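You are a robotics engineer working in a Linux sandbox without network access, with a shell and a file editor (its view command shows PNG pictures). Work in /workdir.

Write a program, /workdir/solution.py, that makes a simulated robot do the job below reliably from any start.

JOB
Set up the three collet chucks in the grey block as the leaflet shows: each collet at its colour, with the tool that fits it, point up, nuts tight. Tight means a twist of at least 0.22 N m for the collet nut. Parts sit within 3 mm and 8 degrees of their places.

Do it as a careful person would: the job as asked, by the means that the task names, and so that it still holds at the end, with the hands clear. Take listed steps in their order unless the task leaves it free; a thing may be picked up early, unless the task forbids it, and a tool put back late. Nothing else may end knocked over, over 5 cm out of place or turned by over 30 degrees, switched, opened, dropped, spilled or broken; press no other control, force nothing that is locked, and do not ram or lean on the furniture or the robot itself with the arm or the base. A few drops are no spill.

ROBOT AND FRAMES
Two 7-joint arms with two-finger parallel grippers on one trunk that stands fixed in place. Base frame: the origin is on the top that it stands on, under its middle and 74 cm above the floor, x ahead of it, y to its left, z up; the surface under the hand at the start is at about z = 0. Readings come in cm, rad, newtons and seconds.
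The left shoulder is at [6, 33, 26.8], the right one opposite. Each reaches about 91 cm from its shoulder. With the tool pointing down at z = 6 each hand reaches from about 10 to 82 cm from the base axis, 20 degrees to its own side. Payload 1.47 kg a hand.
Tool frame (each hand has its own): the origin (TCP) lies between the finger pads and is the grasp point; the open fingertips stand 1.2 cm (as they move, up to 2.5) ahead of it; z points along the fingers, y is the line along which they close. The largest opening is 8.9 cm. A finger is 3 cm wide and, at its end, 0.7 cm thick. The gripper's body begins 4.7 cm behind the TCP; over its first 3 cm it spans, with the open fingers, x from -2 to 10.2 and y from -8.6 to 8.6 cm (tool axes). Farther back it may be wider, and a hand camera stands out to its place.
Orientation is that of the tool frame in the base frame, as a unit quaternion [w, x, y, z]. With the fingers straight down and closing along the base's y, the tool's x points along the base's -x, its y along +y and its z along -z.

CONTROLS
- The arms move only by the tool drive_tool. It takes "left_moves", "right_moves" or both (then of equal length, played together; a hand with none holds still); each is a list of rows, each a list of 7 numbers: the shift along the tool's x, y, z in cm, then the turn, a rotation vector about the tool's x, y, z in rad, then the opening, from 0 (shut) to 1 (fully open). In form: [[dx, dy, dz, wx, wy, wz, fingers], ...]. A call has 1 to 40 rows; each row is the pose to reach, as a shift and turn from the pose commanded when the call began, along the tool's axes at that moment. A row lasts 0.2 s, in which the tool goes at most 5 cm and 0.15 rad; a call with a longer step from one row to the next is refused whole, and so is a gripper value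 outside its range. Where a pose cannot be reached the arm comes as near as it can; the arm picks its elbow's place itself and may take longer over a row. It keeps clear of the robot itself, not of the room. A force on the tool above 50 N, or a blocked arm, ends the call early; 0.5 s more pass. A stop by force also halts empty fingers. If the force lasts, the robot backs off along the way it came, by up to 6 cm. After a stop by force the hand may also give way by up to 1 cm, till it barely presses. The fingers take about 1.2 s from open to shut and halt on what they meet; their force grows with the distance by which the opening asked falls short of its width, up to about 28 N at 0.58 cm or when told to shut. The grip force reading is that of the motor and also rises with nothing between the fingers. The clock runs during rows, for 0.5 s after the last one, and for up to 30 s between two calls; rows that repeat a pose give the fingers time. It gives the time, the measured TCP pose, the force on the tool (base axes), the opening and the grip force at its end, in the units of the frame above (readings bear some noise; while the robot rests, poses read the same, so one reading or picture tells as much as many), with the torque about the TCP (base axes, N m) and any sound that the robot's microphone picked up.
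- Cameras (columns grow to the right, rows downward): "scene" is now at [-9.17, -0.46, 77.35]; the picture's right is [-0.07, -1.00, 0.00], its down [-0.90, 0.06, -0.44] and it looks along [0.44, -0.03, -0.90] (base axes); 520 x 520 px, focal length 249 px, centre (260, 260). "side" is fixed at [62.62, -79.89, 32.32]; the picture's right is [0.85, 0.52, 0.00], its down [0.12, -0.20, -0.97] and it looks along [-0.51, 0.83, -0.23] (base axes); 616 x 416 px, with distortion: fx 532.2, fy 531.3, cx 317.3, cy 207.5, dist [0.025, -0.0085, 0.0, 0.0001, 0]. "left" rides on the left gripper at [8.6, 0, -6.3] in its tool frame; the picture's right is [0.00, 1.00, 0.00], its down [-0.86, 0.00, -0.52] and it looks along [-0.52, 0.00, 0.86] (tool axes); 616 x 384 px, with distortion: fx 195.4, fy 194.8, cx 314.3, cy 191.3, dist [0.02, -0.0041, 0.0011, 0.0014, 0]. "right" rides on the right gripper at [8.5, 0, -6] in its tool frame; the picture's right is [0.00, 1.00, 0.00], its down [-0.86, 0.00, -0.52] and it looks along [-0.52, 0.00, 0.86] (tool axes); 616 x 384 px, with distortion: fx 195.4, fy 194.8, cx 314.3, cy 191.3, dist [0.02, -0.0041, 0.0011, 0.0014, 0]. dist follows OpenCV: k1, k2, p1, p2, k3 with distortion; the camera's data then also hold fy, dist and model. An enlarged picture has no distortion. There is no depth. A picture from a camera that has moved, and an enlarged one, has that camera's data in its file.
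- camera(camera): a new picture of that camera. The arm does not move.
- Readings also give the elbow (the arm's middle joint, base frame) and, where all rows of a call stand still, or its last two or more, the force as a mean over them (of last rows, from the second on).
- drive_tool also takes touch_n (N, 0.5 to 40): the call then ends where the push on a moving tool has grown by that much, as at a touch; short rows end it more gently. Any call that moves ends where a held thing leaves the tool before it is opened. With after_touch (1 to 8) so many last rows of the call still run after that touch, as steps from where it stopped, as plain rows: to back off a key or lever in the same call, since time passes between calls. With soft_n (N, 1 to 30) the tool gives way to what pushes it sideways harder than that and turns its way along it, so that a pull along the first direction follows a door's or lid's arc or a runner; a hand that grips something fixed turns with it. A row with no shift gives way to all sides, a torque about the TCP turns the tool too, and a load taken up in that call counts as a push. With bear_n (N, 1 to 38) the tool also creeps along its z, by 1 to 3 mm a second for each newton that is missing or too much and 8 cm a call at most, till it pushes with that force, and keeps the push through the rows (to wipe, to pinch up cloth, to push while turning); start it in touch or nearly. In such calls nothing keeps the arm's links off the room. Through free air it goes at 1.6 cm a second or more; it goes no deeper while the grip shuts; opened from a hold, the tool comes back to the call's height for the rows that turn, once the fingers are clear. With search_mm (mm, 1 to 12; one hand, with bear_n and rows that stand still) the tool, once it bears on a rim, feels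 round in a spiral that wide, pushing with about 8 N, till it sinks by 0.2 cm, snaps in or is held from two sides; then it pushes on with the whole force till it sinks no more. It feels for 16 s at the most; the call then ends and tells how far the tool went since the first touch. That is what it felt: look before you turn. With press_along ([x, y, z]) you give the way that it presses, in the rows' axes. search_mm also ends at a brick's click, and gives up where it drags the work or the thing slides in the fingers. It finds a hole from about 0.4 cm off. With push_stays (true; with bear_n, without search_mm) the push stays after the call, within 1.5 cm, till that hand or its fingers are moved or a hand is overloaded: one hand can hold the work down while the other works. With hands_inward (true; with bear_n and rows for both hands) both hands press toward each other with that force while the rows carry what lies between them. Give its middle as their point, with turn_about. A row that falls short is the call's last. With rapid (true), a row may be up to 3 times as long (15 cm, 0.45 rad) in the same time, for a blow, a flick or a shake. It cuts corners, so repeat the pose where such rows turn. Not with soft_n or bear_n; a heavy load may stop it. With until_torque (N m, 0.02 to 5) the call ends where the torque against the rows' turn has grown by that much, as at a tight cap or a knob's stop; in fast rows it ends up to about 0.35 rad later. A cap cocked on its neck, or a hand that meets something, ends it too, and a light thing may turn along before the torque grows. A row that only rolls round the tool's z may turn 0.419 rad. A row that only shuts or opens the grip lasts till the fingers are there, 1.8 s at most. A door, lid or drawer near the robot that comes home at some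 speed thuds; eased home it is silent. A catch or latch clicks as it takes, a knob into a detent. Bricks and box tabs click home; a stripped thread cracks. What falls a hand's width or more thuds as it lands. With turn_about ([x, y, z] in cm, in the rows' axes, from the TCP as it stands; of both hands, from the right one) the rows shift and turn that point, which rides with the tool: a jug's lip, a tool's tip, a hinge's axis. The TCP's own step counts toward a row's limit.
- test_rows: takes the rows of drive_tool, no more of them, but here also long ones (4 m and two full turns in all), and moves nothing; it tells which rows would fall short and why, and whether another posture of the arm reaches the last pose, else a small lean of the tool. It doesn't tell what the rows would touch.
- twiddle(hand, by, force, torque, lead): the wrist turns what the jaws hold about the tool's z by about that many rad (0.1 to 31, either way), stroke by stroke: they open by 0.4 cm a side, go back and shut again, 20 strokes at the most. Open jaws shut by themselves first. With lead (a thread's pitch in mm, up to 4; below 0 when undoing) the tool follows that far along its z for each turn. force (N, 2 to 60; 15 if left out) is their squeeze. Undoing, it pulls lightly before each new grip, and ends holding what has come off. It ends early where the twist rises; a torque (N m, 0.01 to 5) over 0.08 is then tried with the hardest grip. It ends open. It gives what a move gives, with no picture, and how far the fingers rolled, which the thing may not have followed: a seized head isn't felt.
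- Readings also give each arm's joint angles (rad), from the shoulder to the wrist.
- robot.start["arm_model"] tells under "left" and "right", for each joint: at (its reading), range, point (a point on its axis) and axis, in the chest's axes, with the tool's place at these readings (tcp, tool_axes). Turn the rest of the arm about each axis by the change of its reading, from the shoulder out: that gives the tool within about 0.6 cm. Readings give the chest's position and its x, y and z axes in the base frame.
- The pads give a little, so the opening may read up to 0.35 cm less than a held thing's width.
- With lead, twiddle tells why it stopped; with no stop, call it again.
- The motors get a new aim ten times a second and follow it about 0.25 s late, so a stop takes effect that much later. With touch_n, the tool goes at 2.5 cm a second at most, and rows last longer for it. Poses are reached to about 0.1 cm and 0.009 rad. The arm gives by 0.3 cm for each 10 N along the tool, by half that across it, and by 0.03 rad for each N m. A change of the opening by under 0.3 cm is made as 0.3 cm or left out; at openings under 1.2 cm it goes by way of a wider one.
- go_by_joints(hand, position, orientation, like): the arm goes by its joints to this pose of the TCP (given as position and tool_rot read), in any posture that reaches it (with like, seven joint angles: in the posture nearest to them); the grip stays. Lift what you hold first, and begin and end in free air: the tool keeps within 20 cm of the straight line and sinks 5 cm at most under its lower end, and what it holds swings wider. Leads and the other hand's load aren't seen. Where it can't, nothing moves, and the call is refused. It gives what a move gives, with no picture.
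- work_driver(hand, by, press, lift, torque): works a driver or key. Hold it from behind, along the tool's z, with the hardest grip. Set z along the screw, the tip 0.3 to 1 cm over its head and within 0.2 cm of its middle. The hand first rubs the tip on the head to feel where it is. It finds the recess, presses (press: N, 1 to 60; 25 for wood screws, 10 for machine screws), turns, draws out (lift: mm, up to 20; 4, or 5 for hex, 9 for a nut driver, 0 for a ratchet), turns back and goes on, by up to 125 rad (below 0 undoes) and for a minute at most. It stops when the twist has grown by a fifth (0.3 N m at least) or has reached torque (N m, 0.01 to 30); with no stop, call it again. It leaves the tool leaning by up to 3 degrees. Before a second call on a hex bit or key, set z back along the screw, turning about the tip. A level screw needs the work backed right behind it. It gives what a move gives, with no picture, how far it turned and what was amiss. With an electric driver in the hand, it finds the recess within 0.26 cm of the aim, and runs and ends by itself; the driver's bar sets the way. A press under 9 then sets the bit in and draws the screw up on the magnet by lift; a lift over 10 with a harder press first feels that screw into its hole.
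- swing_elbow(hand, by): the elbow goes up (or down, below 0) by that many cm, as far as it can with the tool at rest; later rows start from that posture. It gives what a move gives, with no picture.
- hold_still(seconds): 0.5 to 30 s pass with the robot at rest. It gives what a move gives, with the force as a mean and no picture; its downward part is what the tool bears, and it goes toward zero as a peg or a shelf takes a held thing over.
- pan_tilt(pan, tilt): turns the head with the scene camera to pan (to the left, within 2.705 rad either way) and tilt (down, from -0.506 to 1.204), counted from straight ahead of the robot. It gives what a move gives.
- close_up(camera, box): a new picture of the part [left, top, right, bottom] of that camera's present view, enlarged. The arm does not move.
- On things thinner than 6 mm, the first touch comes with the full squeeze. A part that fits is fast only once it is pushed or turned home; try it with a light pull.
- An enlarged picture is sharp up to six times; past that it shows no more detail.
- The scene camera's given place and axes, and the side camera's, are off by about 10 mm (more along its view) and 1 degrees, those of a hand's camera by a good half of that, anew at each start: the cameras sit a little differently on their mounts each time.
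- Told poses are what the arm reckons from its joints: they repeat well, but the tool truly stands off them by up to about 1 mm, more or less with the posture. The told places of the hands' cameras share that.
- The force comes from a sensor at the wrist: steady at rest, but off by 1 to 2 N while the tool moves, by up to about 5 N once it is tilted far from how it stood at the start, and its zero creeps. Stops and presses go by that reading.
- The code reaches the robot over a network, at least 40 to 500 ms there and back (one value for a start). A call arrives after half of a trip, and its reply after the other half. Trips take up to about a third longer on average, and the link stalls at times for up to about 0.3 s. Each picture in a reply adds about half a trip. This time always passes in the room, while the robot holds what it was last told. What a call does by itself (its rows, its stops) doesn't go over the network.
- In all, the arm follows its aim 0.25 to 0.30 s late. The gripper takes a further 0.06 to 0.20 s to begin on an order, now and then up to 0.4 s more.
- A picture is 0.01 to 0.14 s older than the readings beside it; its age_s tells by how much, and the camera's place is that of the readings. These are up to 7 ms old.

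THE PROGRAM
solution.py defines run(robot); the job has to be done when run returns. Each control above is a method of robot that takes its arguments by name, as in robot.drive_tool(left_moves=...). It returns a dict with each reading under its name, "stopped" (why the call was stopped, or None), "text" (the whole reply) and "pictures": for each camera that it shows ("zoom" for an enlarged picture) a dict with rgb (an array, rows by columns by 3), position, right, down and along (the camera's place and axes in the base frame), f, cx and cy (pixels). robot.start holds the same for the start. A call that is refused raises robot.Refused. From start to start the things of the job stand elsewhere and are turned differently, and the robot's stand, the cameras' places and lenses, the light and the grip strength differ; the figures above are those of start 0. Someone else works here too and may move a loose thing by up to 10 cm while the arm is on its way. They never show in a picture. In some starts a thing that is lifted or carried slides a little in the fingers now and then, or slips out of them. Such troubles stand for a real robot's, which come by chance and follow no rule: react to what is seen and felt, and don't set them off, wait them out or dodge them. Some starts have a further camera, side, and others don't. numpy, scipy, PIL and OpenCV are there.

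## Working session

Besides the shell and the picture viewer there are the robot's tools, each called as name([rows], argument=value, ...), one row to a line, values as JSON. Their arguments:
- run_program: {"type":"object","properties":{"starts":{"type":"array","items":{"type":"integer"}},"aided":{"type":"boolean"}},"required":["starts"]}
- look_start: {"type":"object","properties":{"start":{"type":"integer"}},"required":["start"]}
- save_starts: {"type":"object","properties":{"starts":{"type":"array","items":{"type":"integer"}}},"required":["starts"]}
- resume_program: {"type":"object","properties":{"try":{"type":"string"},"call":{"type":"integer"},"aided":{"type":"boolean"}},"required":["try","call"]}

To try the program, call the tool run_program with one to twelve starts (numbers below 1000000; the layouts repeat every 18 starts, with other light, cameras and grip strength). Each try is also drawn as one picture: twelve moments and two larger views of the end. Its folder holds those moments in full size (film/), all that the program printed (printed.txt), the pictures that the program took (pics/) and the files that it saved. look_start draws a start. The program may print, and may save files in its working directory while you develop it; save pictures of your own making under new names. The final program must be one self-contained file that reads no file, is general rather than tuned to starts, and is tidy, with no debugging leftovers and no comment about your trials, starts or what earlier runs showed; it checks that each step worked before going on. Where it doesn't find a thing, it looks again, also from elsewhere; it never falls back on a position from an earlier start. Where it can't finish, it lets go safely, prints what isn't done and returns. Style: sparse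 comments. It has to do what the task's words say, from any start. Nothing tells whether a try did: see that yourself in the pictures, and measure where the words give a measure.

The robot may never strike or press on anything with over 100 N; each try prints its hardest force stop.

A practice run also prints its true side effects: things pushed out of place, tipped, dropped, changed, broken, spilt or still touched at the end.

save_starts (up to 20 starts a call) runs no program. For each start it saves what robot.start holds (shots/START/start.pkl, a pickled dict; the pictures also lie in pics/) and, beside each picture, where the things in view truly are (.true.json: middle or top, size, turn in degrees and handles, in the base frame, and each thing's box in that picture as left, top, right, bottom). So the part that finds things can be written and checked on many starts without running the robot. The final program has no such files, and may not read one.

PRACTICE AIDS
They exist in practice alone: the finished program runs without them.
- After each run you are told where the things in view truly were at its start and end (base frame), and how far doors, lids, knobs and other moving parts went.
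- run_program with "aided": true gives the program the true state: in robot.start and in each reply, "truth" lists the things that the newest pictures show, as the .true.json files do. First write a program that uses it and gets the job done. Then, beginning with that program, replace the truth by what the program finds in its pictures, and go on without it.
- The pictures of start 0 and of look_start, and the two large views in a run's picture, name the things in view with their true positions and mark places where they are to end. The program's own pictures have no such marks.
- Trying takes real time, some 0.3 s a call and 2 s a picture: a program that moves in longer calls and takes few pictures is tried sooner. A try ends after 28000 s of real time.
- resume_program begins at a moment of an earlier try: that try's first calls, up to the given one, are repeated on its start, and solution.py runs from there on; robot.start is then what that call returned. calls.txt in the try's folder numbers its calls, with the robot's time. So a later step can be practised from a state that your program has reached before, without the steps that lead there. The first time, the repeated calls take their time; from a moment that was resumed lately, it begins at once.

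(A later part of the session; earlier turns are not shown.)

View /workdir/v/scenes0.png

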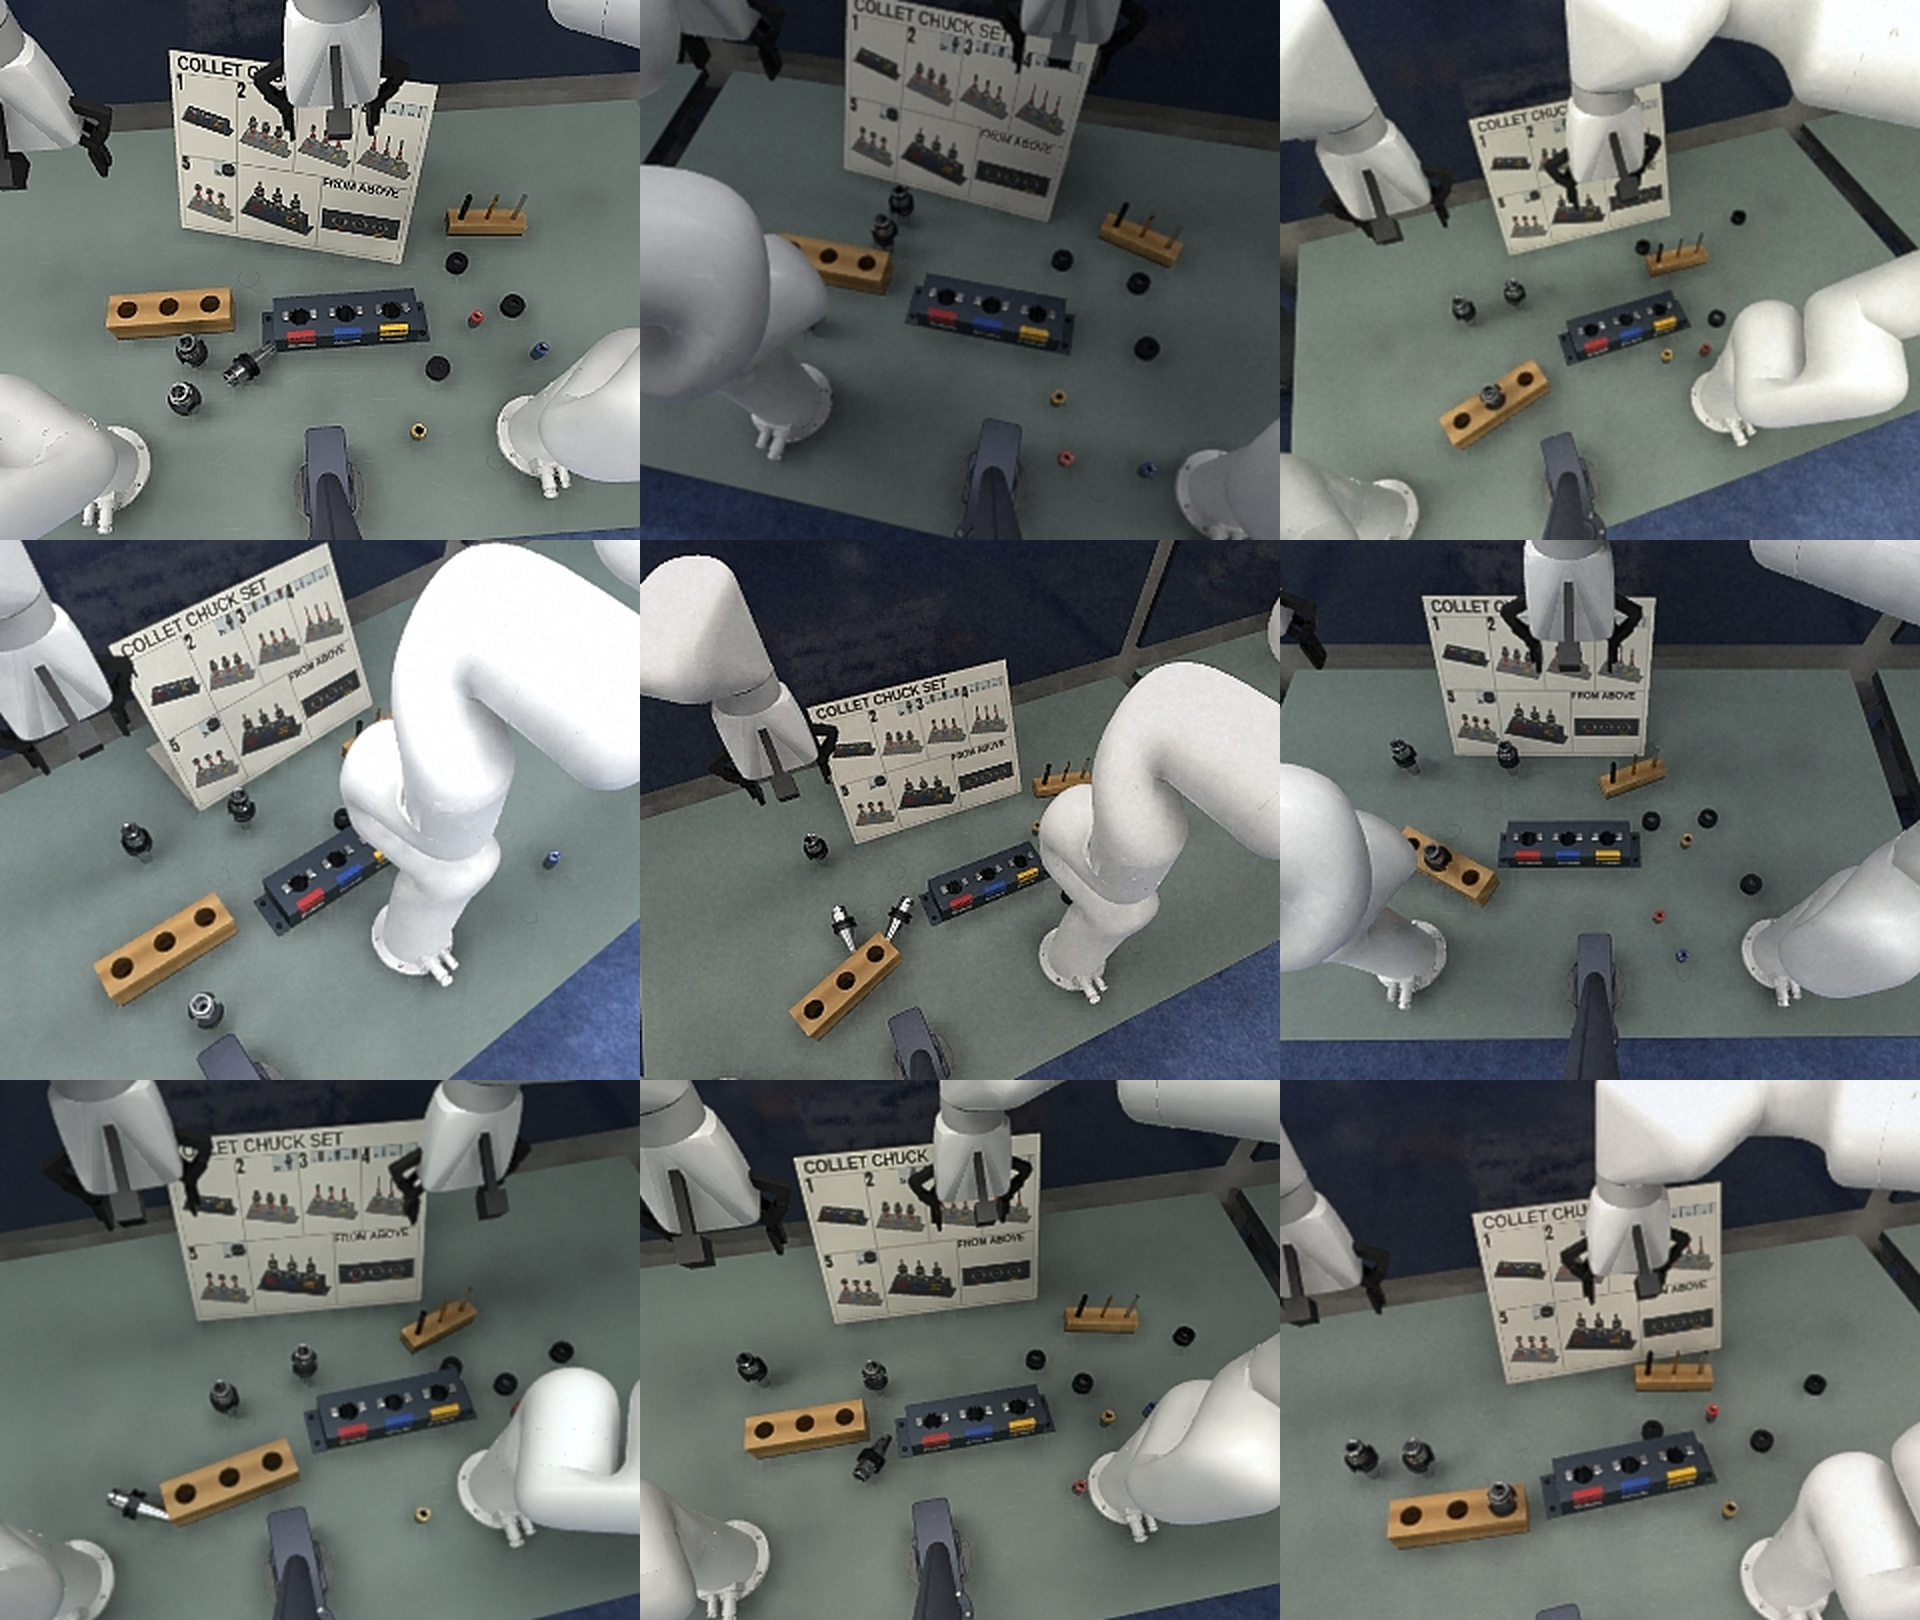

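View /workdir/v/scenes1.png

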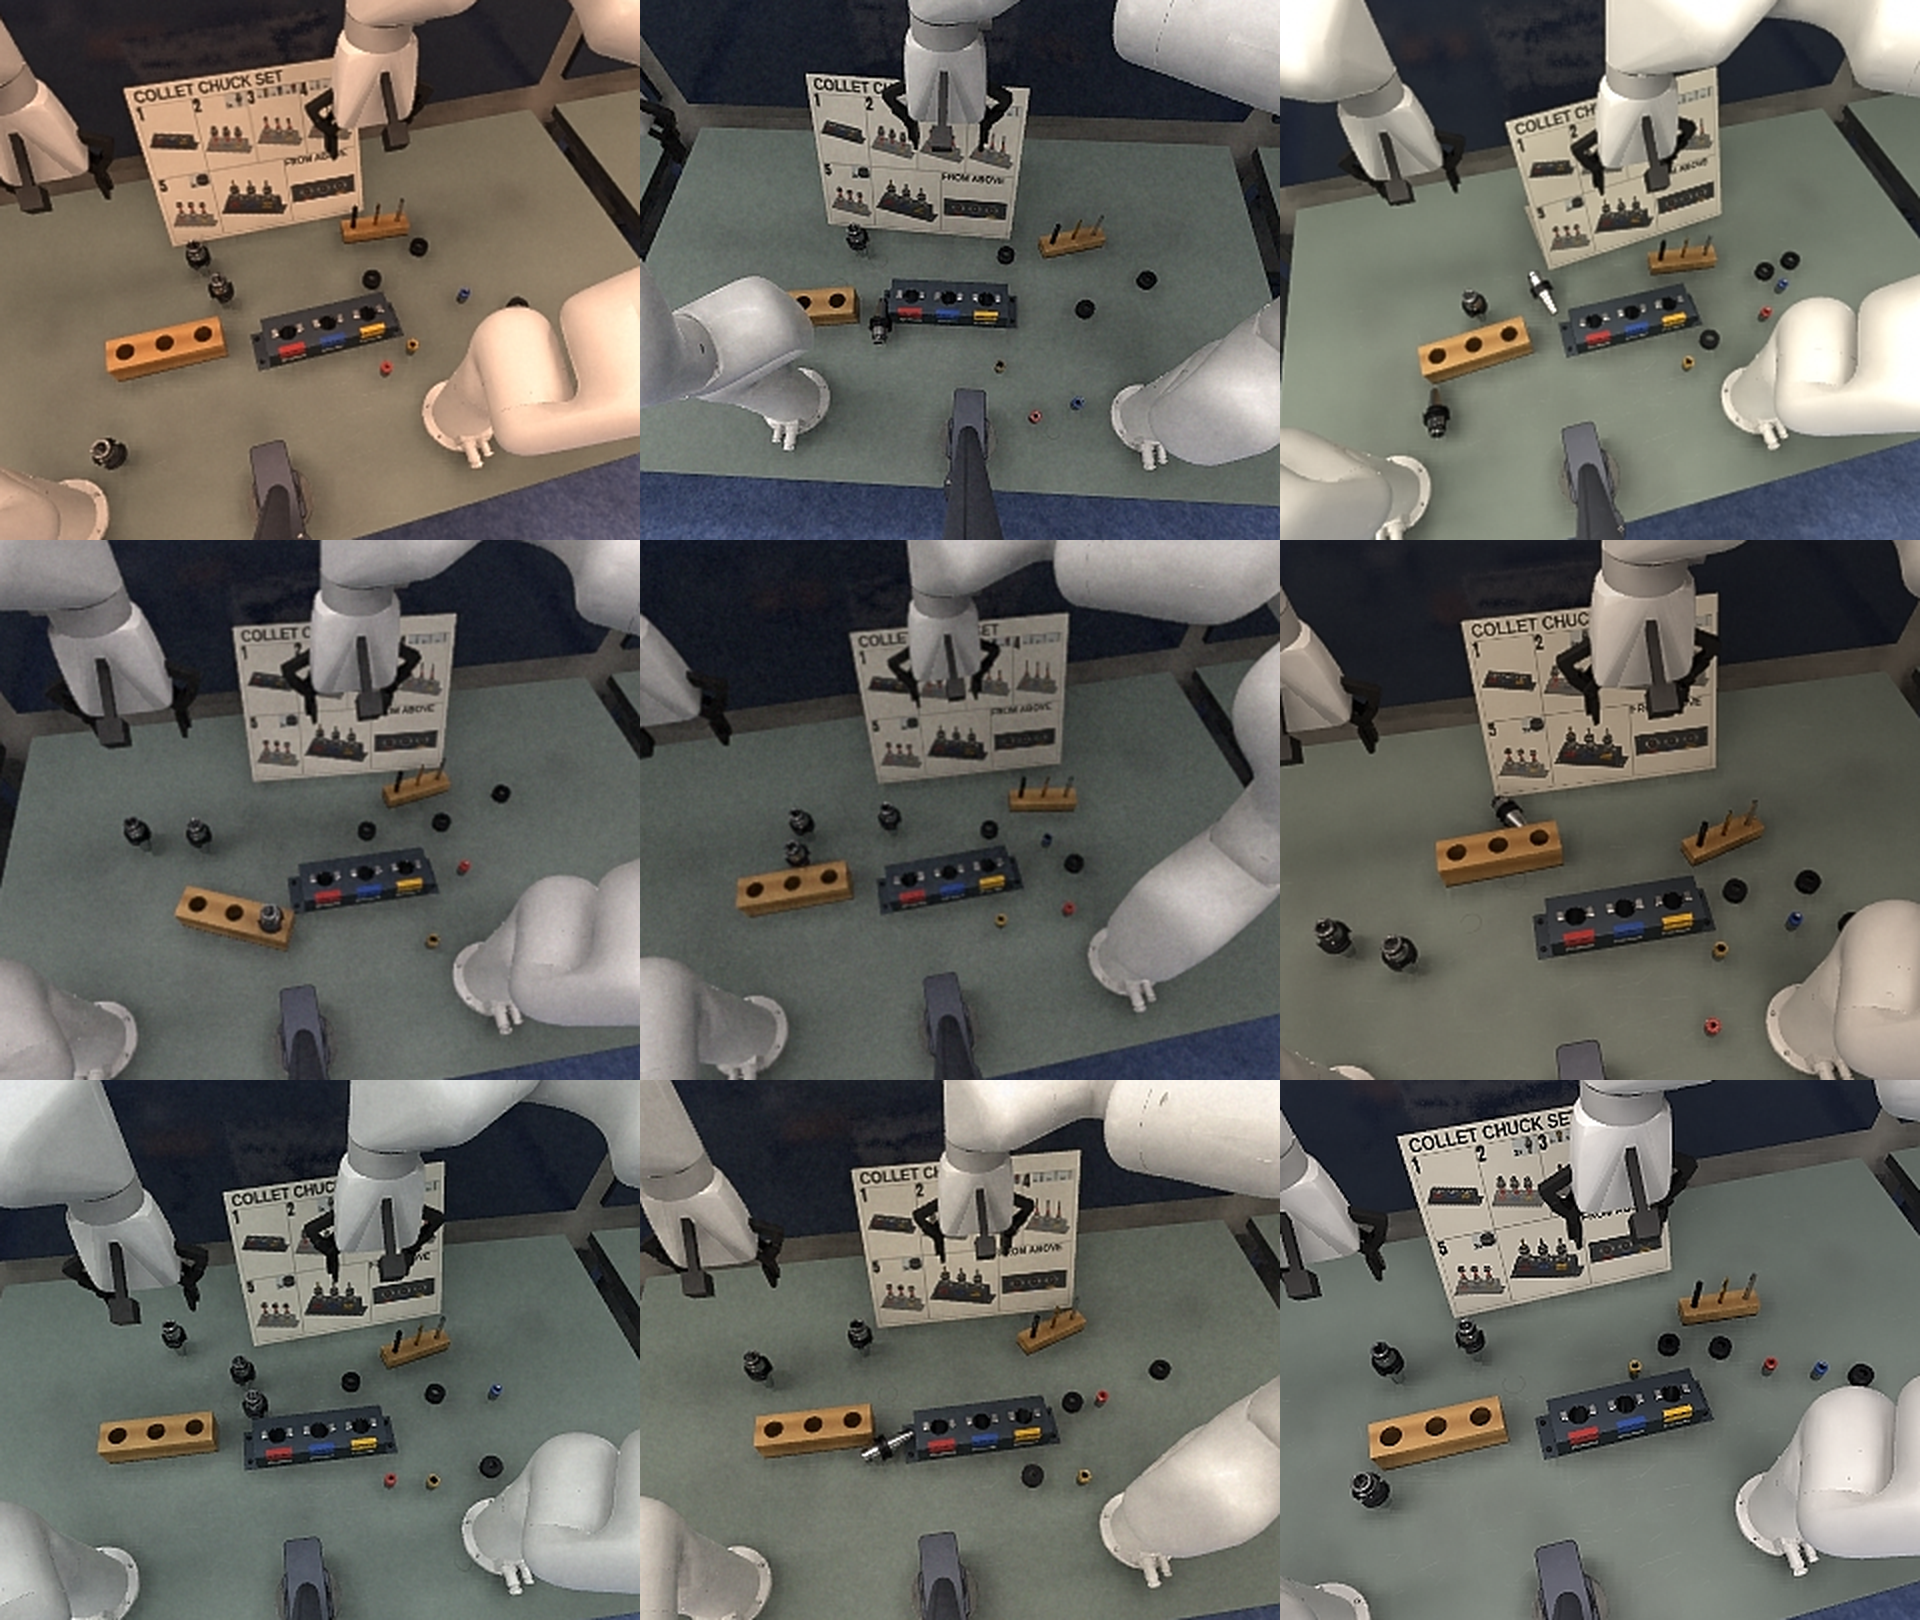

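```bash
cd /workdir; cat > solution.py <<'E'
import numpy as np
from PIL import Image
def run(robot):
    print(robot.start.keys())
    print(robot.start.get('truth'))
    r=robot.drive_tool(right_moves=[[0,-2.0*k,0,0,0,0,1] for k in range(1,15)])
    print(r['text']); print(r.keys(), r['pictures'].keys())
    for cam,box in [('scene',[180,120,330,240]),('scene',[180,125,260,195]),('scene',[245,130,325,200]),('scene',[180,170,260,240]),('scene',[245,170,325,240]),('scene',[225,225,320,290]),('scene',[170,255,250,320]),('scene',[310,190,390,290]),
       ('side',[340,170,440,270]),('side',[180,240,320,380]),('side',[340,290,480,416])]:
        r=robot.close_up(camera=cam,box=box)
        print(r['text']); p=r['pictures']['zoom']; print({a:(b if a!='rgb' else b.shape) for a,b in p.items()})
E
```

```text
(no output)
```

run_program(starts=[0], aided=true)

```text
start 0: the program ran to its end; ended at 8 s after 12 calls; force stops 0; side effects: none; picture: runs/002_start0/film.png
truly, at the start (base frame, cm): collet chuck middle [14.3, 20.5, 4.8], turned -136.0 degrees; red collet middle [25.8, -27.0, 1.7], turned 135.0 degrees; gold drill middle [45.8, -33.1, 4.9], turned -95.0 degrees; collet chuck middle [22.0, 19.7, 4.8], turned 158.0 degrees; blue collet middle [19.3, -36.3, 1.7], turned 56.0 degrees; silver reamer middle [45.4, -37.9, 4.9], turned -95.0 degrees; collet chuck middle [20.7, 10.9, 2.2], turned 33.0 degrees; yellow collet middle [7.5, -14.3, 1.7], turned 96.0 degrees; black tap middle [46.2, -28.4, 4.9], turned -95.0 degrees; collet nut middle [17.9, -19.4, 1.0], turned 176.0 degrees; collet nut middle [37.6, -26.4, 1.0], turned 49.0 degrees; collet nut middle [28.3, -34.3, 1.0], turned -47.0 degrees; collet chuck leaflet middle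 [53.6, 1.2, 13.3], turned -106.0 degrees; chuck carrier block middle [30.5, 24.0, 2.7], turned -90.0 degrees; drill block middle [45.8, -33.1, 1.5], turned -95.0 degrees
truly, at the end (base frame, cm): collet chuck middle [14.3, 20.5, 4.8], turned -136.0 degrees; red collet middle [25.8, -27.0, 1.7], turned 135.0 degrees; gold drill middle [45.8, -33.1, 4.9], turned -95.0 degrees; collet chuck middle [22.0, 19.7, 4.8], turned 158.0 degrees; blue collet middle [19.3, -36.3, 1.7], turned 56.0 degrees; silver reamer middle [45.4, -37.9, 4.9], turned -95.0 degrees; collet chuck middle [20.7, 10.9, 2.2], turned 33.0 degrees; yellow collet middle [7.5, -14.3, 1.7], turned 96.0 degrees; black tap middle [46.2, -28.4, 4.9], turned -95.0 degrees; collet nut middle [17.9, -19.4, 1.0], turned 176.0 degrees; collet nut middle [37.6, -26.4, 1.0], turned 49.0 degrees; collet nut middle [28.3, -34.3, 1.0], turned -47.0 degrees; chuck carrier block middle [30.5, 24.0, 2.7], turned -90.0 degrees; drill block middle [45.8, -33.1, 1.5], turned -95.0 degrees; collet chuck leaflet middle [53.6, 1.2, 13.3], turned -106.0 degrees
 0.4367, -0.0293, -0.8991]), 'f': 1616.4, 'cx': 97.5, 'cy': 877.5, 'age_s': 0.023, 'rgb': (520, 520, 3)}
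6.50 times; it has an f, cx and cy of its own
{'position': array([-9.17, -0.46, 77.35]), 'right': array([-0.067 , -0.9978,  0.    ]), 'down': array([-0.8971,  0.0602, -0.4377]), 'along': array([ 0.4367, -0.0293, -0.8991]), 'f': 1616.4, 'cx': 520.0, 'cy': 617.5, 'age_s': 0.044, 'rgb': (520, 520, 3)}
6.50 times; it has an f, cx and cy of its own
{'position': array([-9.17, -0.46, 77.35]), 'right': array([-0.067 , -0.9978,  0.    ]), 'down': array([-0.8971,  0.0602, -0.4377]), 'along': array([ 0.4367, -0.0293, -0.8991]), 'f': 1616.4, 'cx': 97.5, 'cy': 617.5, 'age_s': 0.021, 'rgb': (520, 520, 3)}
5.47 times; it has an f, cx and cy of its own
{'position': array([-9.17, -0.46, 77.35]), 'right': array([-0.067 , -0.9978,  0.    ]), 'down': array([-0.8971,  0.0602, -0.4377]), 'along': array([ 0.4367, -0.0293, -0.8991]), 'f': 1361.2, 'cx': 191.6, 'cy': 273.7, 'age_s': 0.032, 'rgb': (520, 520, 3)}
6.50 times; it has an f, cx and cy of its own
{'position': array([-9.17, -0.46, 77.35]), 'right': array([-0.067 , -0.9978,  0.    ]), 'down': array([-0.8971,  0.0602, -0.4377]), 'along': array([ 0.4367, -0.0293, -0.8991]), 'f': 1616.4, 'cx': 585.0, 'cy': 81.2, 'age_s': 0.043, 'rgb': (520, 520, 3)}
5.20 times; it has an f, cx and cy of its own
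{'position': array([-9.17, -0.46, 77.35]), 'right': array([-0.067 , -0.9978,  0.    ]), 'down': array([-0.8971,  0.0602, -0.4377]), 'along': array([ 0.4367, -0.0293, -0.8991]), 'f': 1293.1, 'cx': -208.0, 'cy': 364.0, 'age_s': 0.02, 'rgb': (520, 520, 3)}
4.16 times; it has an f, cx and cy of its own
{'position': array([ 62.62, -79.89,  32.32]), 'right': array([0.854 , 0.5203, 0.    ]), 'down': array([ 0.1204, -0.1976, -0.9729]), 'along': array([-0.5062,  0.8308, -0.2314]), 'f': 2216.4, 'cx': 5.5, 'cy': 156.2, 'age_s': 0.058, 'rgb': (417, 616, 3)}
2.98 times; it has an f, cx and cy of its own
{'position': array([ 62.62, -79.89,  32.32]), 'right': array([0.854 , 0.5203, 0.    ]), 'down': array([ 0.1204, -0.1976, -0.9729]), 'along': array([-0.5062,  0.8308, -0.2314]), 'f': 1587.6, 'cx': 508.3, 'cy': -97.2, 'age_s': 0.069, 'rgb': (417, 616, 3)}
3.32 times; it has an f, cx and cy of its own
{'position': array([ 62.62, -79.89,  32.32]), 'right': array([0.854 , 0.5203, 0.    ]), 'down': array([ 0.1204, -0.1976, -0.9729]), 'along': array([-0.5062,  0.8308, -0.2314]), 'f': 1766.7, 'cx': 1.0, 'cy': -273.8, 'age_s': 0.079, 'rgb': (417, 616, 3)}
```

```bash
cd /workdir; ls -R runs/002_start0; cat runs/002_start0/calls.txt; head -c 5000 runs/002_start0/printed.txt; cat > mont.py <<'E'
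import sys
from PIL import Image, ImageDraw
def mont(out,files,cols=3,scale=1.0):
    ims=[Image.open(f).convert('RGB') for f in files]
    ims=[im.resize((int(im.width*scale),int(im.height*scale)),Image.LANCZOS) for im in ims]
    w=max(i.width for i in ims);h=max(i.height for i in ims)
    rows=(len(ims)+cols-1)//cols
    W=Image.new('RGB',(w*min(cols,len(ims)),h*rows))
    d=ImageDraw.Draw(W)
    for k,im in enumerate(ims):
        W.paste(im,((k%cols)*w,(k//cols)*h)); d.text(((k%cols)*w+3,(k//cols)*h+3),files[k].split('/')[-1],fill=(255,255,0))
    W.save(out)
if __name__=='__main__':
    mont(sys.argv[1],sys.argv[4:],int(sys.argv[2]),float(sys.argv[3]))
E
python3 mont.py v/a.png 3 1 $(ls runs/002_start0/pics/*zoom*.png | head -8); python3 mont.py v/b.png 3 1 $(ls runs/002_start0/pics/*zoom*.png | tail -3)
```

```text
runs/002_start0:
calls.txt
film
film.png
pics
printed.txt
solution.py

runs/002_start0/film:
00_0s.png
01_0s.png
02_0s.png
03_5s.png
04_5s.png
05_5s.png
06_5s.png
07_5s.png
08_5s.png
09_8s.png
10_8s.png
11_8s.png

runs/002_start0/pics:
000_left.json
000_left.png
000_right.json
000_right.png
000_scene.json
000_scene.png
000_side.json
000_side.png
002_zoom.json
002_zoom.png
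003_zoom.json
003_zoom.png
004_zoom.json
004_zoom.png
005_zoom.json
005_zoom.png
007_zoom.json
007_zoom.png
008_zoom.json
008_zoom.png
009_zoom.json
009_zoom.png
010_zoom.json
010_zoom.png
011_zoom.json
011_zoom.png
012_zoom.json
012_zoom.png
013_zoom.json
013_zoom.png
1 3.5 s drive_tool
2 3.8 s close_up
3 4.2 s close_up
4 4.6 s close_up
5 5.0 s close_up
6 5.4 s close_up
7 5.8 s close_up
8 6.3 s close_up
9 6.7 s close_up
10 7.1 s close_up
11 7.5 s close_up
12 7.9 s close_up
dict_keys(['stopped', 'text', 't', 'left_position', 'left_tool_rot', 'left_ft_force', 'left_torque', 'left_width', 'left_grip_force', 'left_joint angles', 'left_elbow', 'right_position', 'right_tool_rot', 'right_ft_force', 'right_torque', 'right_width', 'right_grip_force', 'right_joint angles', 'right_elbow', 'chest position', 'chest axes', 'head pan, tilt', 'truth', 'pictures', 'arm_model'])
[{'name': 'collet chuck', 'centre': [14.3, 20.5, 4.8], 'size': [4.3, 4.6, 9.6], 'yaw': -136.0, 'tilt': 0, 'foot_top_z': [0.0, 9.6]}, {'name': 'red collet', 'centre': [25.8, -27.0, 1.7], 'size': [2.0, 2.0, 3.4], 'yaw': 135.0, 'tilt': 0, 'foot_top_z': [0.0, 3.4]}, {'name': 'gold drill', 'centre': [45.8, -33.1, 4.9], 'size': [0.8, 0.8, 8.8], 'yaw': -95.0, 'tilt': 0, 'foot_top_z': [0.5, 9.3]}, {'name': 'collet chuck', 'centre': [22.0, 19.7, 4.8], 'size': [4.3, 4.6, 9.6], 'yaw': 158.0, 'tilt': 0, 'foot_top_z': [0.0, 9.6]}, {'name': 'blue collet', 'centre': [19.3, -36.3, 1.7], 'size': [2.0, 2.0, 3.4], 'yaw': 56.0, 'tilt': 0, 'foot_top_z': [0.0, 3.4]}, {'name': 'silver reamer', 'centre': [45.4, -37.9, 4.9], 'size': [1.0, 1.0, 8.8], 'yaw': -95.0, 'tilt': 0, 'foot_top_z': [0.5, 9.3]}, {'name': 'collet chuck', 'centre': [20.7, 10.9, 2.2], 'size': [4.3, 4.6, 9.6], 'yaw': 33.0, 'tilt': 79, 'foot_top_z': [-1.7, 6.1]}, {'name':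 'yellow collet', 'centre': [7.5, -14.3, 1.7], 'size': [2.0, 2.0, 3.4], 'yaw': 96.0, 'tilt': 0, 'foot_top_z': [0.0, 3.4]}, {'name': 'black tap', 'centre': [46.2, -28.4, 4.9], 'size': [1.2, 1.2, 8.8], 'yaw': -95.0, 'tilt': 0, 'foot_top_z': [0.5, 9.3]}, {'name': 'collet nut', 'centre': [17.9, -19.4, 1.0], 'size': [3.8, 3.8, 2.0], 'yaw': 176.0, 'tilt': 0, 'foot_top_z': [0.0, 2.1]}, {'name': 'collet nut', 'centre': [37.6, -26.4, 1.0], 'size': [3.8, 3.8, 2.0], 'yaw': 49.0, 'tilt': 0, 'foot_top_z': [0.0, 2.1]}, {'name': 'collet nut', 'centre': [28.3, -34.3, 1.0], 'size': [3.8, 3.8, 2.0], 'yaw': -47.0, 'tilt': 0, 'foot_top_z': [0.0, 2.1]}, {'name': 'collet chuck leaflet', 'centre': [53.6, 1.2, 13.3], 'size': [42.0, 19.3, 26.5], 'yaw': -106.0, 'tilt': 0, 'foot_top_z': [0.0, 26.5]}, {'name': 'chuck carrier block', 'centre': [30.5, 24.0, 2.7], 'size': [20.0, 5.8, 5.4], 'yaw': -90.0, 'tilt': 0, 'foot_top_z': [0.0, 5.4]}, {'name': 'drill block', 'centre': [45.8, -33.1, 1.5], 'size': [14.0, 4.0, 3.0], 'yaw': -95.0, 'tilt': 0, 'foot_top_z': [0.0, 3.0]}]
t: 3.5
left_position: [35.87, 29.3, 33.02]
left_tool_rot: [0.001, -0.001, 1.0, 0.0]
left_ft_force: [0.1, 0.0, 0.0]
left_torque: [0.0, 0.02, 0.0]
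left_width: 8.88
left_grip_force: 0.1
left_joint angles: [0.632, -0.661, -0.356, 2.285, -0.218, 1.489, -2.775]
left_elbow: [-4.32, 42.79, 52.9]
right_position: [38.95, -31.35, 33.77]
right_tool_rot: [0.001, 0.0, 1.0, 0.001]
right_ft_force: [0.0, 0.0, -0.1]
right_torque: [-0.01, 0.0, -0.01]
right_width: 8.88
right_grip_force: 0.1
right_joint angles: [0.485, -0.539, -0.325, 2.196, -0.164, 1.463, -2.92]
right_elbow: [-2.81, -39.5, 54.5]
right joints allow a turn about the tool's z of: [6.283, -1.396]
chest position: [-0.02, -0.0, 26.8]
chest axes: [[1.0, 0.0, 0.0], [0.0, 1.0, 0.0], [0.0, 0.0, 1.0]]
head pan, tilt: [-0.066, 1.117]
dict_keys(['stopped', 'text', 't', 'left_position', 'left_tool_rot', 'left_ft_force', 'left_torque', 'left_width', 'left_grip_force', 'left_joint angles', 'left_elbow', 'right_position', 'right_tool_rot', 'right_ft_force', 'right_torque', 'right_width', 'right_grip_force', 'right_joint angles', 'right_elbow', "right joints allow a turn about the tool's z of", 'chest position', 'chest axes', 'head pan, tilt', 'truth', 'pictures']) dict_keys([])
3.47 times; it has an f, cx and cy of its own
{'position': array([-9.17, -0.46, 77.35]), 'right': array([-0.067 , -0.9978,  0.    ]), 'down': array([-0.8971,  0.0602, -0.4377]), 'along': array([ 0.4367, -0.0293, -0.8991]), 'f': 862.1, 'cx': 277.3, 'cy': 537.3, 'age_s': 0.045, 'rgb': (520, 520, 3)}
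6.50 times; it has an f, cx and cy of its own
{'position': array([-9.17, -0.46, 77.35]), 'right': array([-0.067 , -0.9978,  0.    ]), 'down': array([-0.8971,  0.0602, -0.4377]), 'along': array([ 0.4367, -0.0293, -0.8991]), 'f': 1616.4, 'cx': 520.0, 'cy': 910.0, 'age_s': 0.046, 'rgb': (520, 520, 3)}
6.50 times; it has an f, cx and cy of its own
{'position': array([-9.17, -0.46, 77.35]), 'right': array([-0.067 , -0.9978,  0.    ]), 'down': array([-0.8971,  0.0602, -0.4377]), 'along': array([ 0.4367, -0.0293, -0.8991]), 'f': 1616.4, 'cx': 97.5, 'cy': 877.5, 'age_s': 0.023, 'rgb': (520, 520, 3)}
6.50 times; it has an f, cx and cy of its own
{'position': array([-9.17, -0.46, 77.35]), 'right': array([-0.067 , -0.9978,  0.    ]), 'down': array([-0.8971,  0.0602, -0.4377]), 'along': array([ 0.4367, -0.0293, -0.8991]), 'f': 1616.4, 'cx': 520.0, 'cy': 617.5, 'age_s': 0.044, 'rgb': (520, 520, 3)}
6.50 times; it has an f, cx and cy of its own
{'position': array([-9.17, -0.46, 77.35]), 'right': array([-0.067 , -0.9978,  0.    ]), 'down': array([-0.8971,  0.0602, -0.4377]), 'along': array([ 
```

View /workdir/v/a.png

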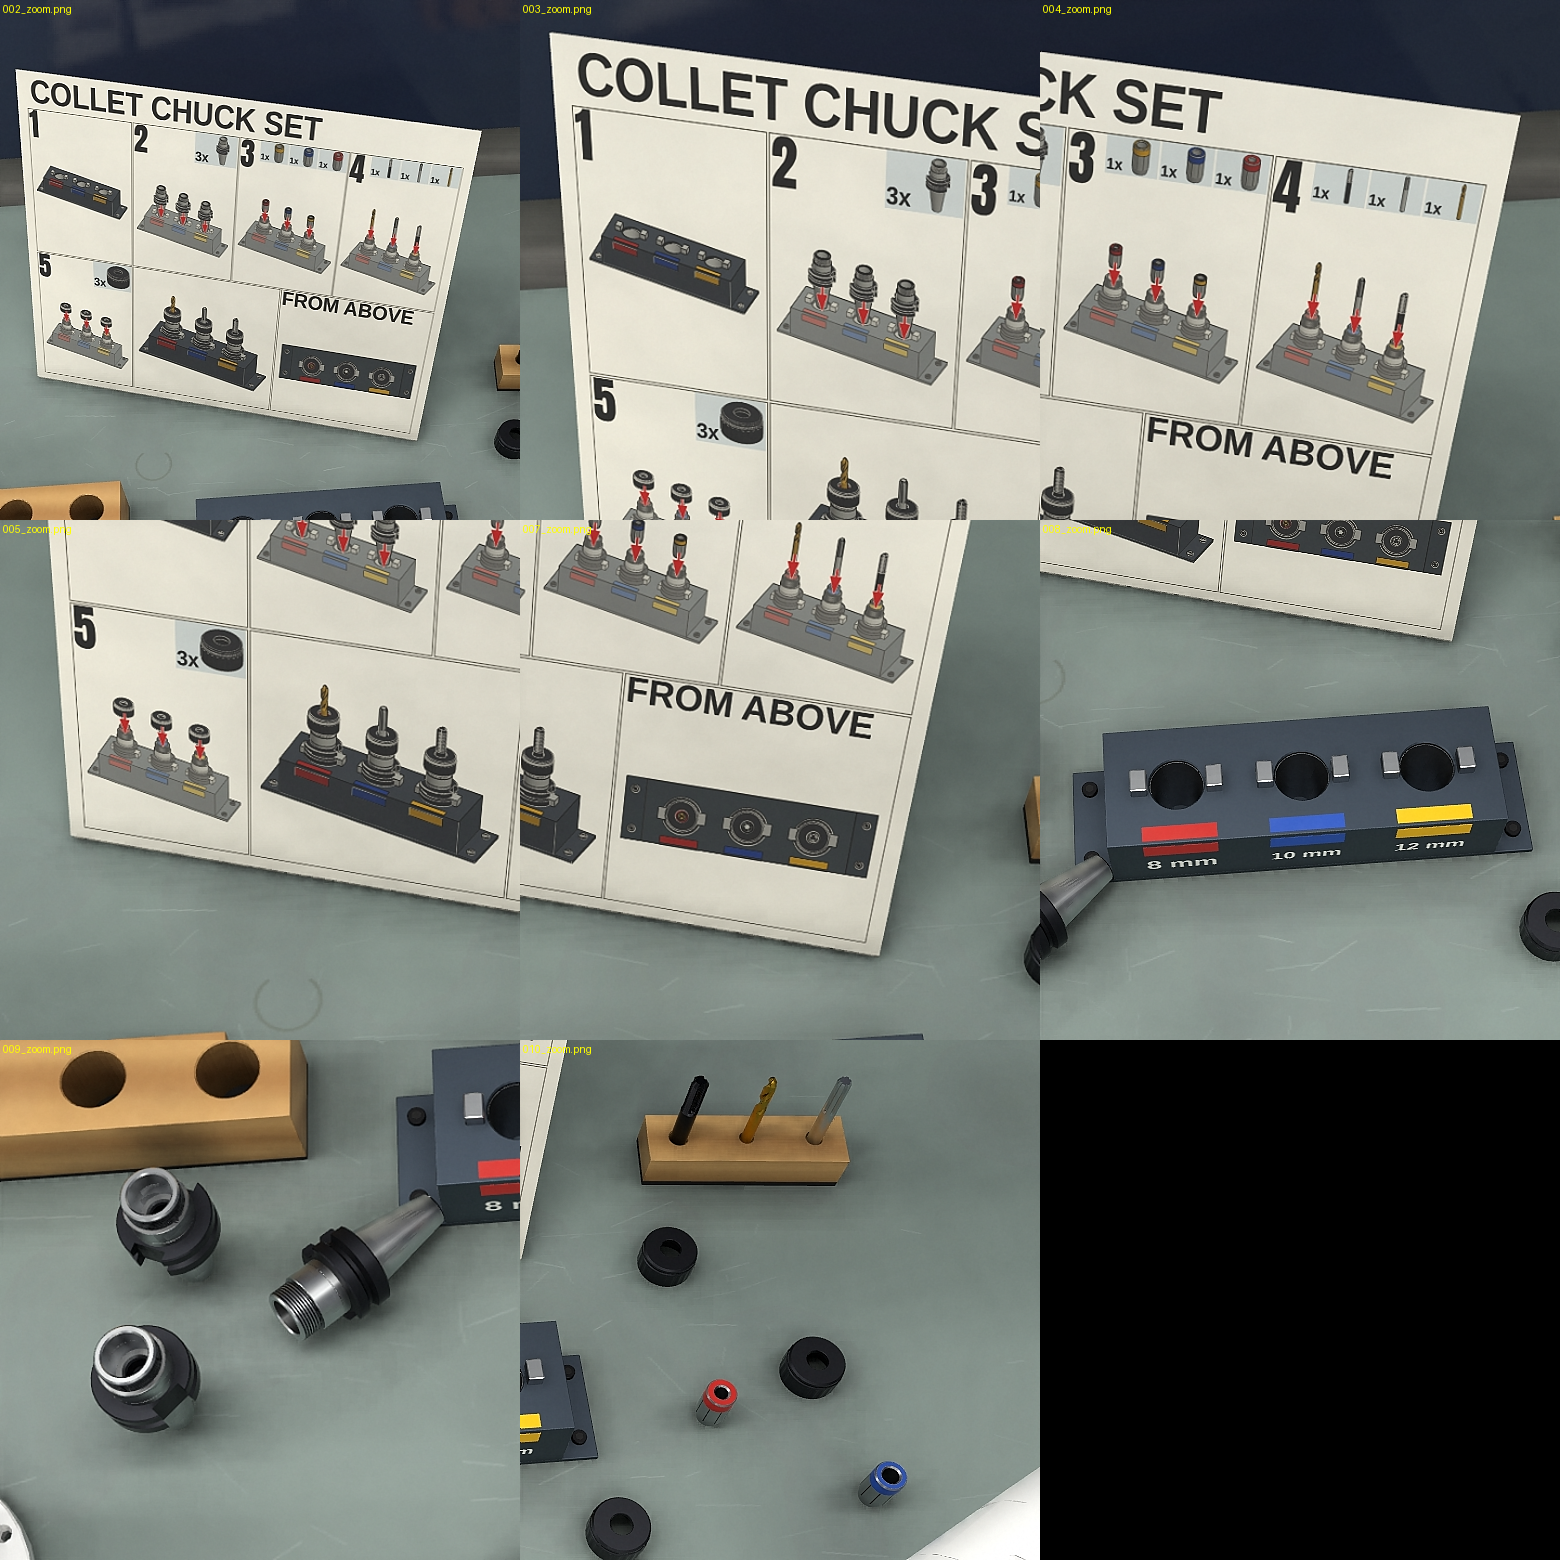

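View /workdir/v/b.png

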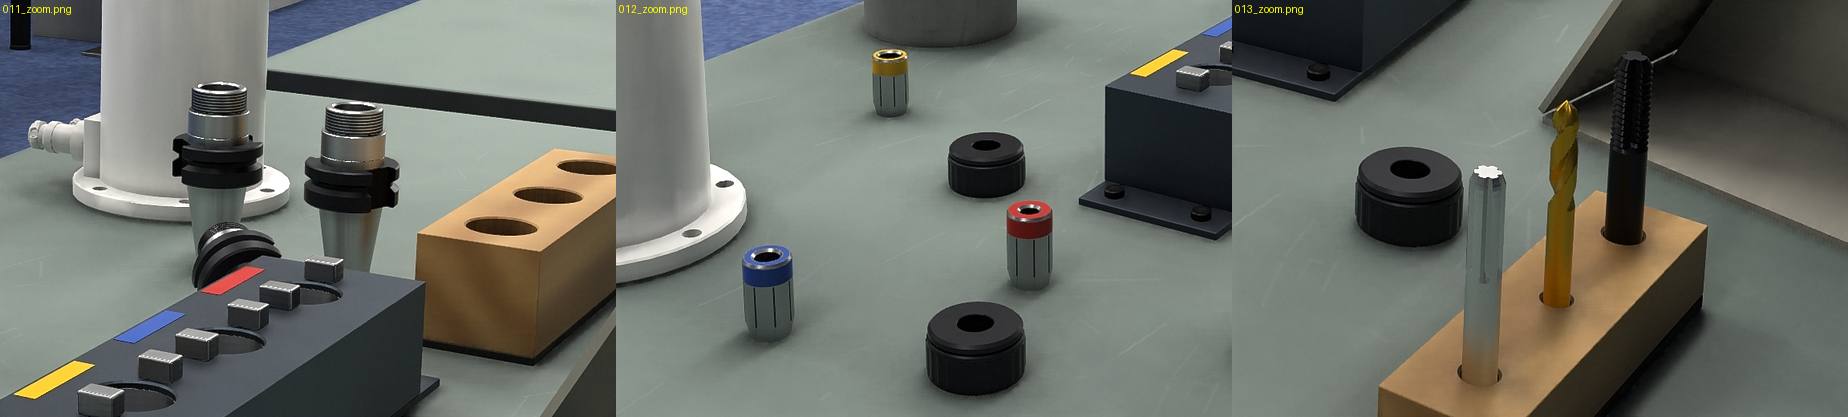

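```bash
cd /workdir; python3 -c "import torch" ; python3 -c "import sklearn"; python3 -c "import numba"; python3 -c "import matplotlib"; which gcc g++ cc; python3 --version
cat > x_base.py <<'E'
import numpy as np, pickle, time
from scipy.spatial.transform import Rotation as Rot
np.set_printoptions(precision=3,suppress=True,linewidth=150)
def q2R(q): return Rot.from_quat([q[1],q[2],q[3],q[0]]).as_matrix()
def R2q(R):
    x,y,z,w=Rot.from_matrix(R).as_quat(); return [float(w),float(x),float(y),float(z)]
def rz(a): return Rot.from_rotvec([0,0,a]).as_matrix()
def rv(v): return Rot.from_rotvec(v).as_matrix()
DOWN=np.diag([-1.,1,-1])
def down(yaw=0,pitch=0,roll=0): return rz(np.radians(yaw))@DOWN@rv([0,np.radians(pitch),0])@rv([np.radians(roll),0,0])
class X:
    def __init__(s,robot):
        s.robot=robot; s.r=robot.start; s.open={h:min(1,s.r[h+'_width']/8.88) if s.r[h+'_grip_force']<5 else 0 for h in('left','right')}; s.n=0; s.log=[]
    def pose(s,h): return np.array(s.r[h+'_position'],float),q2R(s.r[h+'_tool_rot'])
    def call(s,name,**k):
        r=getattr(s.robot,name)(**k)
        if 'left_position' in r: s.r=r
        s.last=r
        return r
    def show(s,h,tag=''):
        r=s.r; print(tag,'t',r['t'],r[h+'_position'],r[h+'_tool_rot'],'F',r[h+'_ft_force'],'T',r[h+'_torque'],'w',r[h+'_width'],'g',r[h+'_grip_force'],r['stopped'])
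    def extra(s):
        for l in s.last['text'].split('\n'):
            if not l.startswith(('t:','left_','right_','chest','head pan','left joints','right joints')): print('   >',l)
    def rows(s,h,p,R,step=3.0,turn=0.13,op=None):
        p0,R0=s.pose(h); d=R0.T@(np.array(p)-p0); w=Rot.from_matrix(R0.T@R).as_rotvec()
        n=max(1,int(np.ceil(max(np.linalg.norm(d)/step,np.linalg.norm(w)/turn))))
        o=s.open[h] if op is None else op
        return [[*map(float,d*k/n),*map(float,w*k/n),float(o)] for k in range(1,n+1)]
    def move(s,h,p,R=None,step=3.0,op=None,**k):
        if R is None: R=s.pose(h)[1]
        if op is not None: s.open[h]=op
        while True:
            rows=s.rows(h,p,R,step)
            r=s.call('drive_tool',**{h+'_moves':rows[:40]},**k)
            if len(rows)<=40 or r['stopped']: return r
    def grip(s,h,o):
        s.open[h]=o
        return s.call('drive_tool',**{h+'_moves':[[0,0,0,0,0,0,float(o)]]*2})
    def keep(s,p,tag):
        s.log.append(dict(tag=tag,pic=p,r={k:v for k,v in s.r.items() if k not in('pictures',)}))
        pickle.dump(s.log,open('log.pkl','wb')); return p
    def cam(s,c,tag=''):
        r=s.call('camera',camera=c); return s.keep(r['pictures'][c],c+' '+tag)
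    def zoom(s,h,P,z=3,tag=''):
        p0,R0=s.pose(h); C=p0+R0@np.array([8.55,0,-6.15]); v=R0.T@(np.array(P)-C)
        d=v@np.array([-.5185,0,.855]); u=314.3+195.4*v[1]/d; w=191.3+195*(v@np.array([-.855,0,-.5185]))/d
        a,b=308/z,192/z
        u=np.clip(u,a,616-a); w=np.clip(w,b,384-b)
        r=s.call('close_up',camera=h,box=[int(u-a),int(w-b),int(u+a),int(w+b)]); return s.keep(r['pictures']['zoom'],h+' '+tag)
E
cat x_base.py - > solution.py <<'E'
def run(robot):
    x=X(robot); t0=time.time()
    print(dir(robot))
    for h,p,R in [('right',[7.5,-14.3,3],down(0)),('right',[7.5,-14.3,3],down(90)),('right',[16,-33,3],down(0)),('right',[16,-33,3],down(180)),('right',[20,-33,3],down(0)),('right',[24,-33,3],down(0)),('right',[28,-33,3],down(0)),('left',[7.5,-14.3,3],down(-90)),('left',[7.1,-24.9,3],down(-90))]:
        p0,R0=x.pose(h); d=R0.T@(np.array(p)-p0); w=Rot.from_matrix(R0.T@R).as_rotvec()
        r=robot.test_rows(**{h+'_moves':[[*map(float,d),*map(float,w),1.0]]})
        print(h,p,list(r.keys()),r['text'])
    print(time.time()-t0)
    for p,yaw in [([30,-4,20],0),([27,-4,18],60),([27,-4,18],-60),([33,-4,16],0)]:
        x.move('right',p,down(yaw)); x.show('right'); x.move('right',p,down(yaw)); x.show('right')
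        x.cam('right'); x.zoom('right',[27,-4,6],2)
    print(time.time()-t0)
    x.move('right',[30,-30,20],down(0))
    x.move('right',[28.3,-34.3,8],down(0)); x.zoom('right',[28.3,-34.3,1],5); x.zoom('right',[25.8,-27,2],5)
    x.move('right',[30,-30,20],down(0))
    x.move('right',[45.8,-33.1,15],down(0)); x.zoom('right',[45.8,-33.1,5],2.2)
    x.move('left',[24,19.7,18],down(0)); x.zoom('left',[22,19.7,7],3); x.zoom('left',[20.7,10.9,2],3)
    x.move('left',[29,19.7,18],down(0)); x.zoom('left',[22,19.7,7],3); x.cam('left')
    print(time.time()-t0)
E
```

```text
Python 3.13.15Traceback (most recent call last):
  File "<string>", line 1, in <module>
    import torch
ModuleNotFoundError: No module named 'torch'
Traceback (most recent call last):
  File "<string>", line 1, in <module>
    import sklearn
ModuleNotFoundError: No module named 'sklearn'
Traceback (most recent call last):
  File "<string>", line 1, in <module>
    import numba
ModuleNotFoundError: No module named 'numba'
Traceback (most recent call last):
  File "<string>", line 1, in <module>
    import matplotlib
ModuleNotFoundError: No module named 'matplotlib'
which: no gcc in (/usr/local/sbin:/usr/local/bin:/usr/sbin:/usr/bin:/sbin:/bin)
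which: no g++ in (/usr/local/sbin:/usr/local/bin:/usr/sbin:/usr/bin:/sbin:/bin)
which: no cc in (/usr/local/sbin:/usr/local/bin:/usr/sbin:/usr/bin:/sbin:/bin)
```

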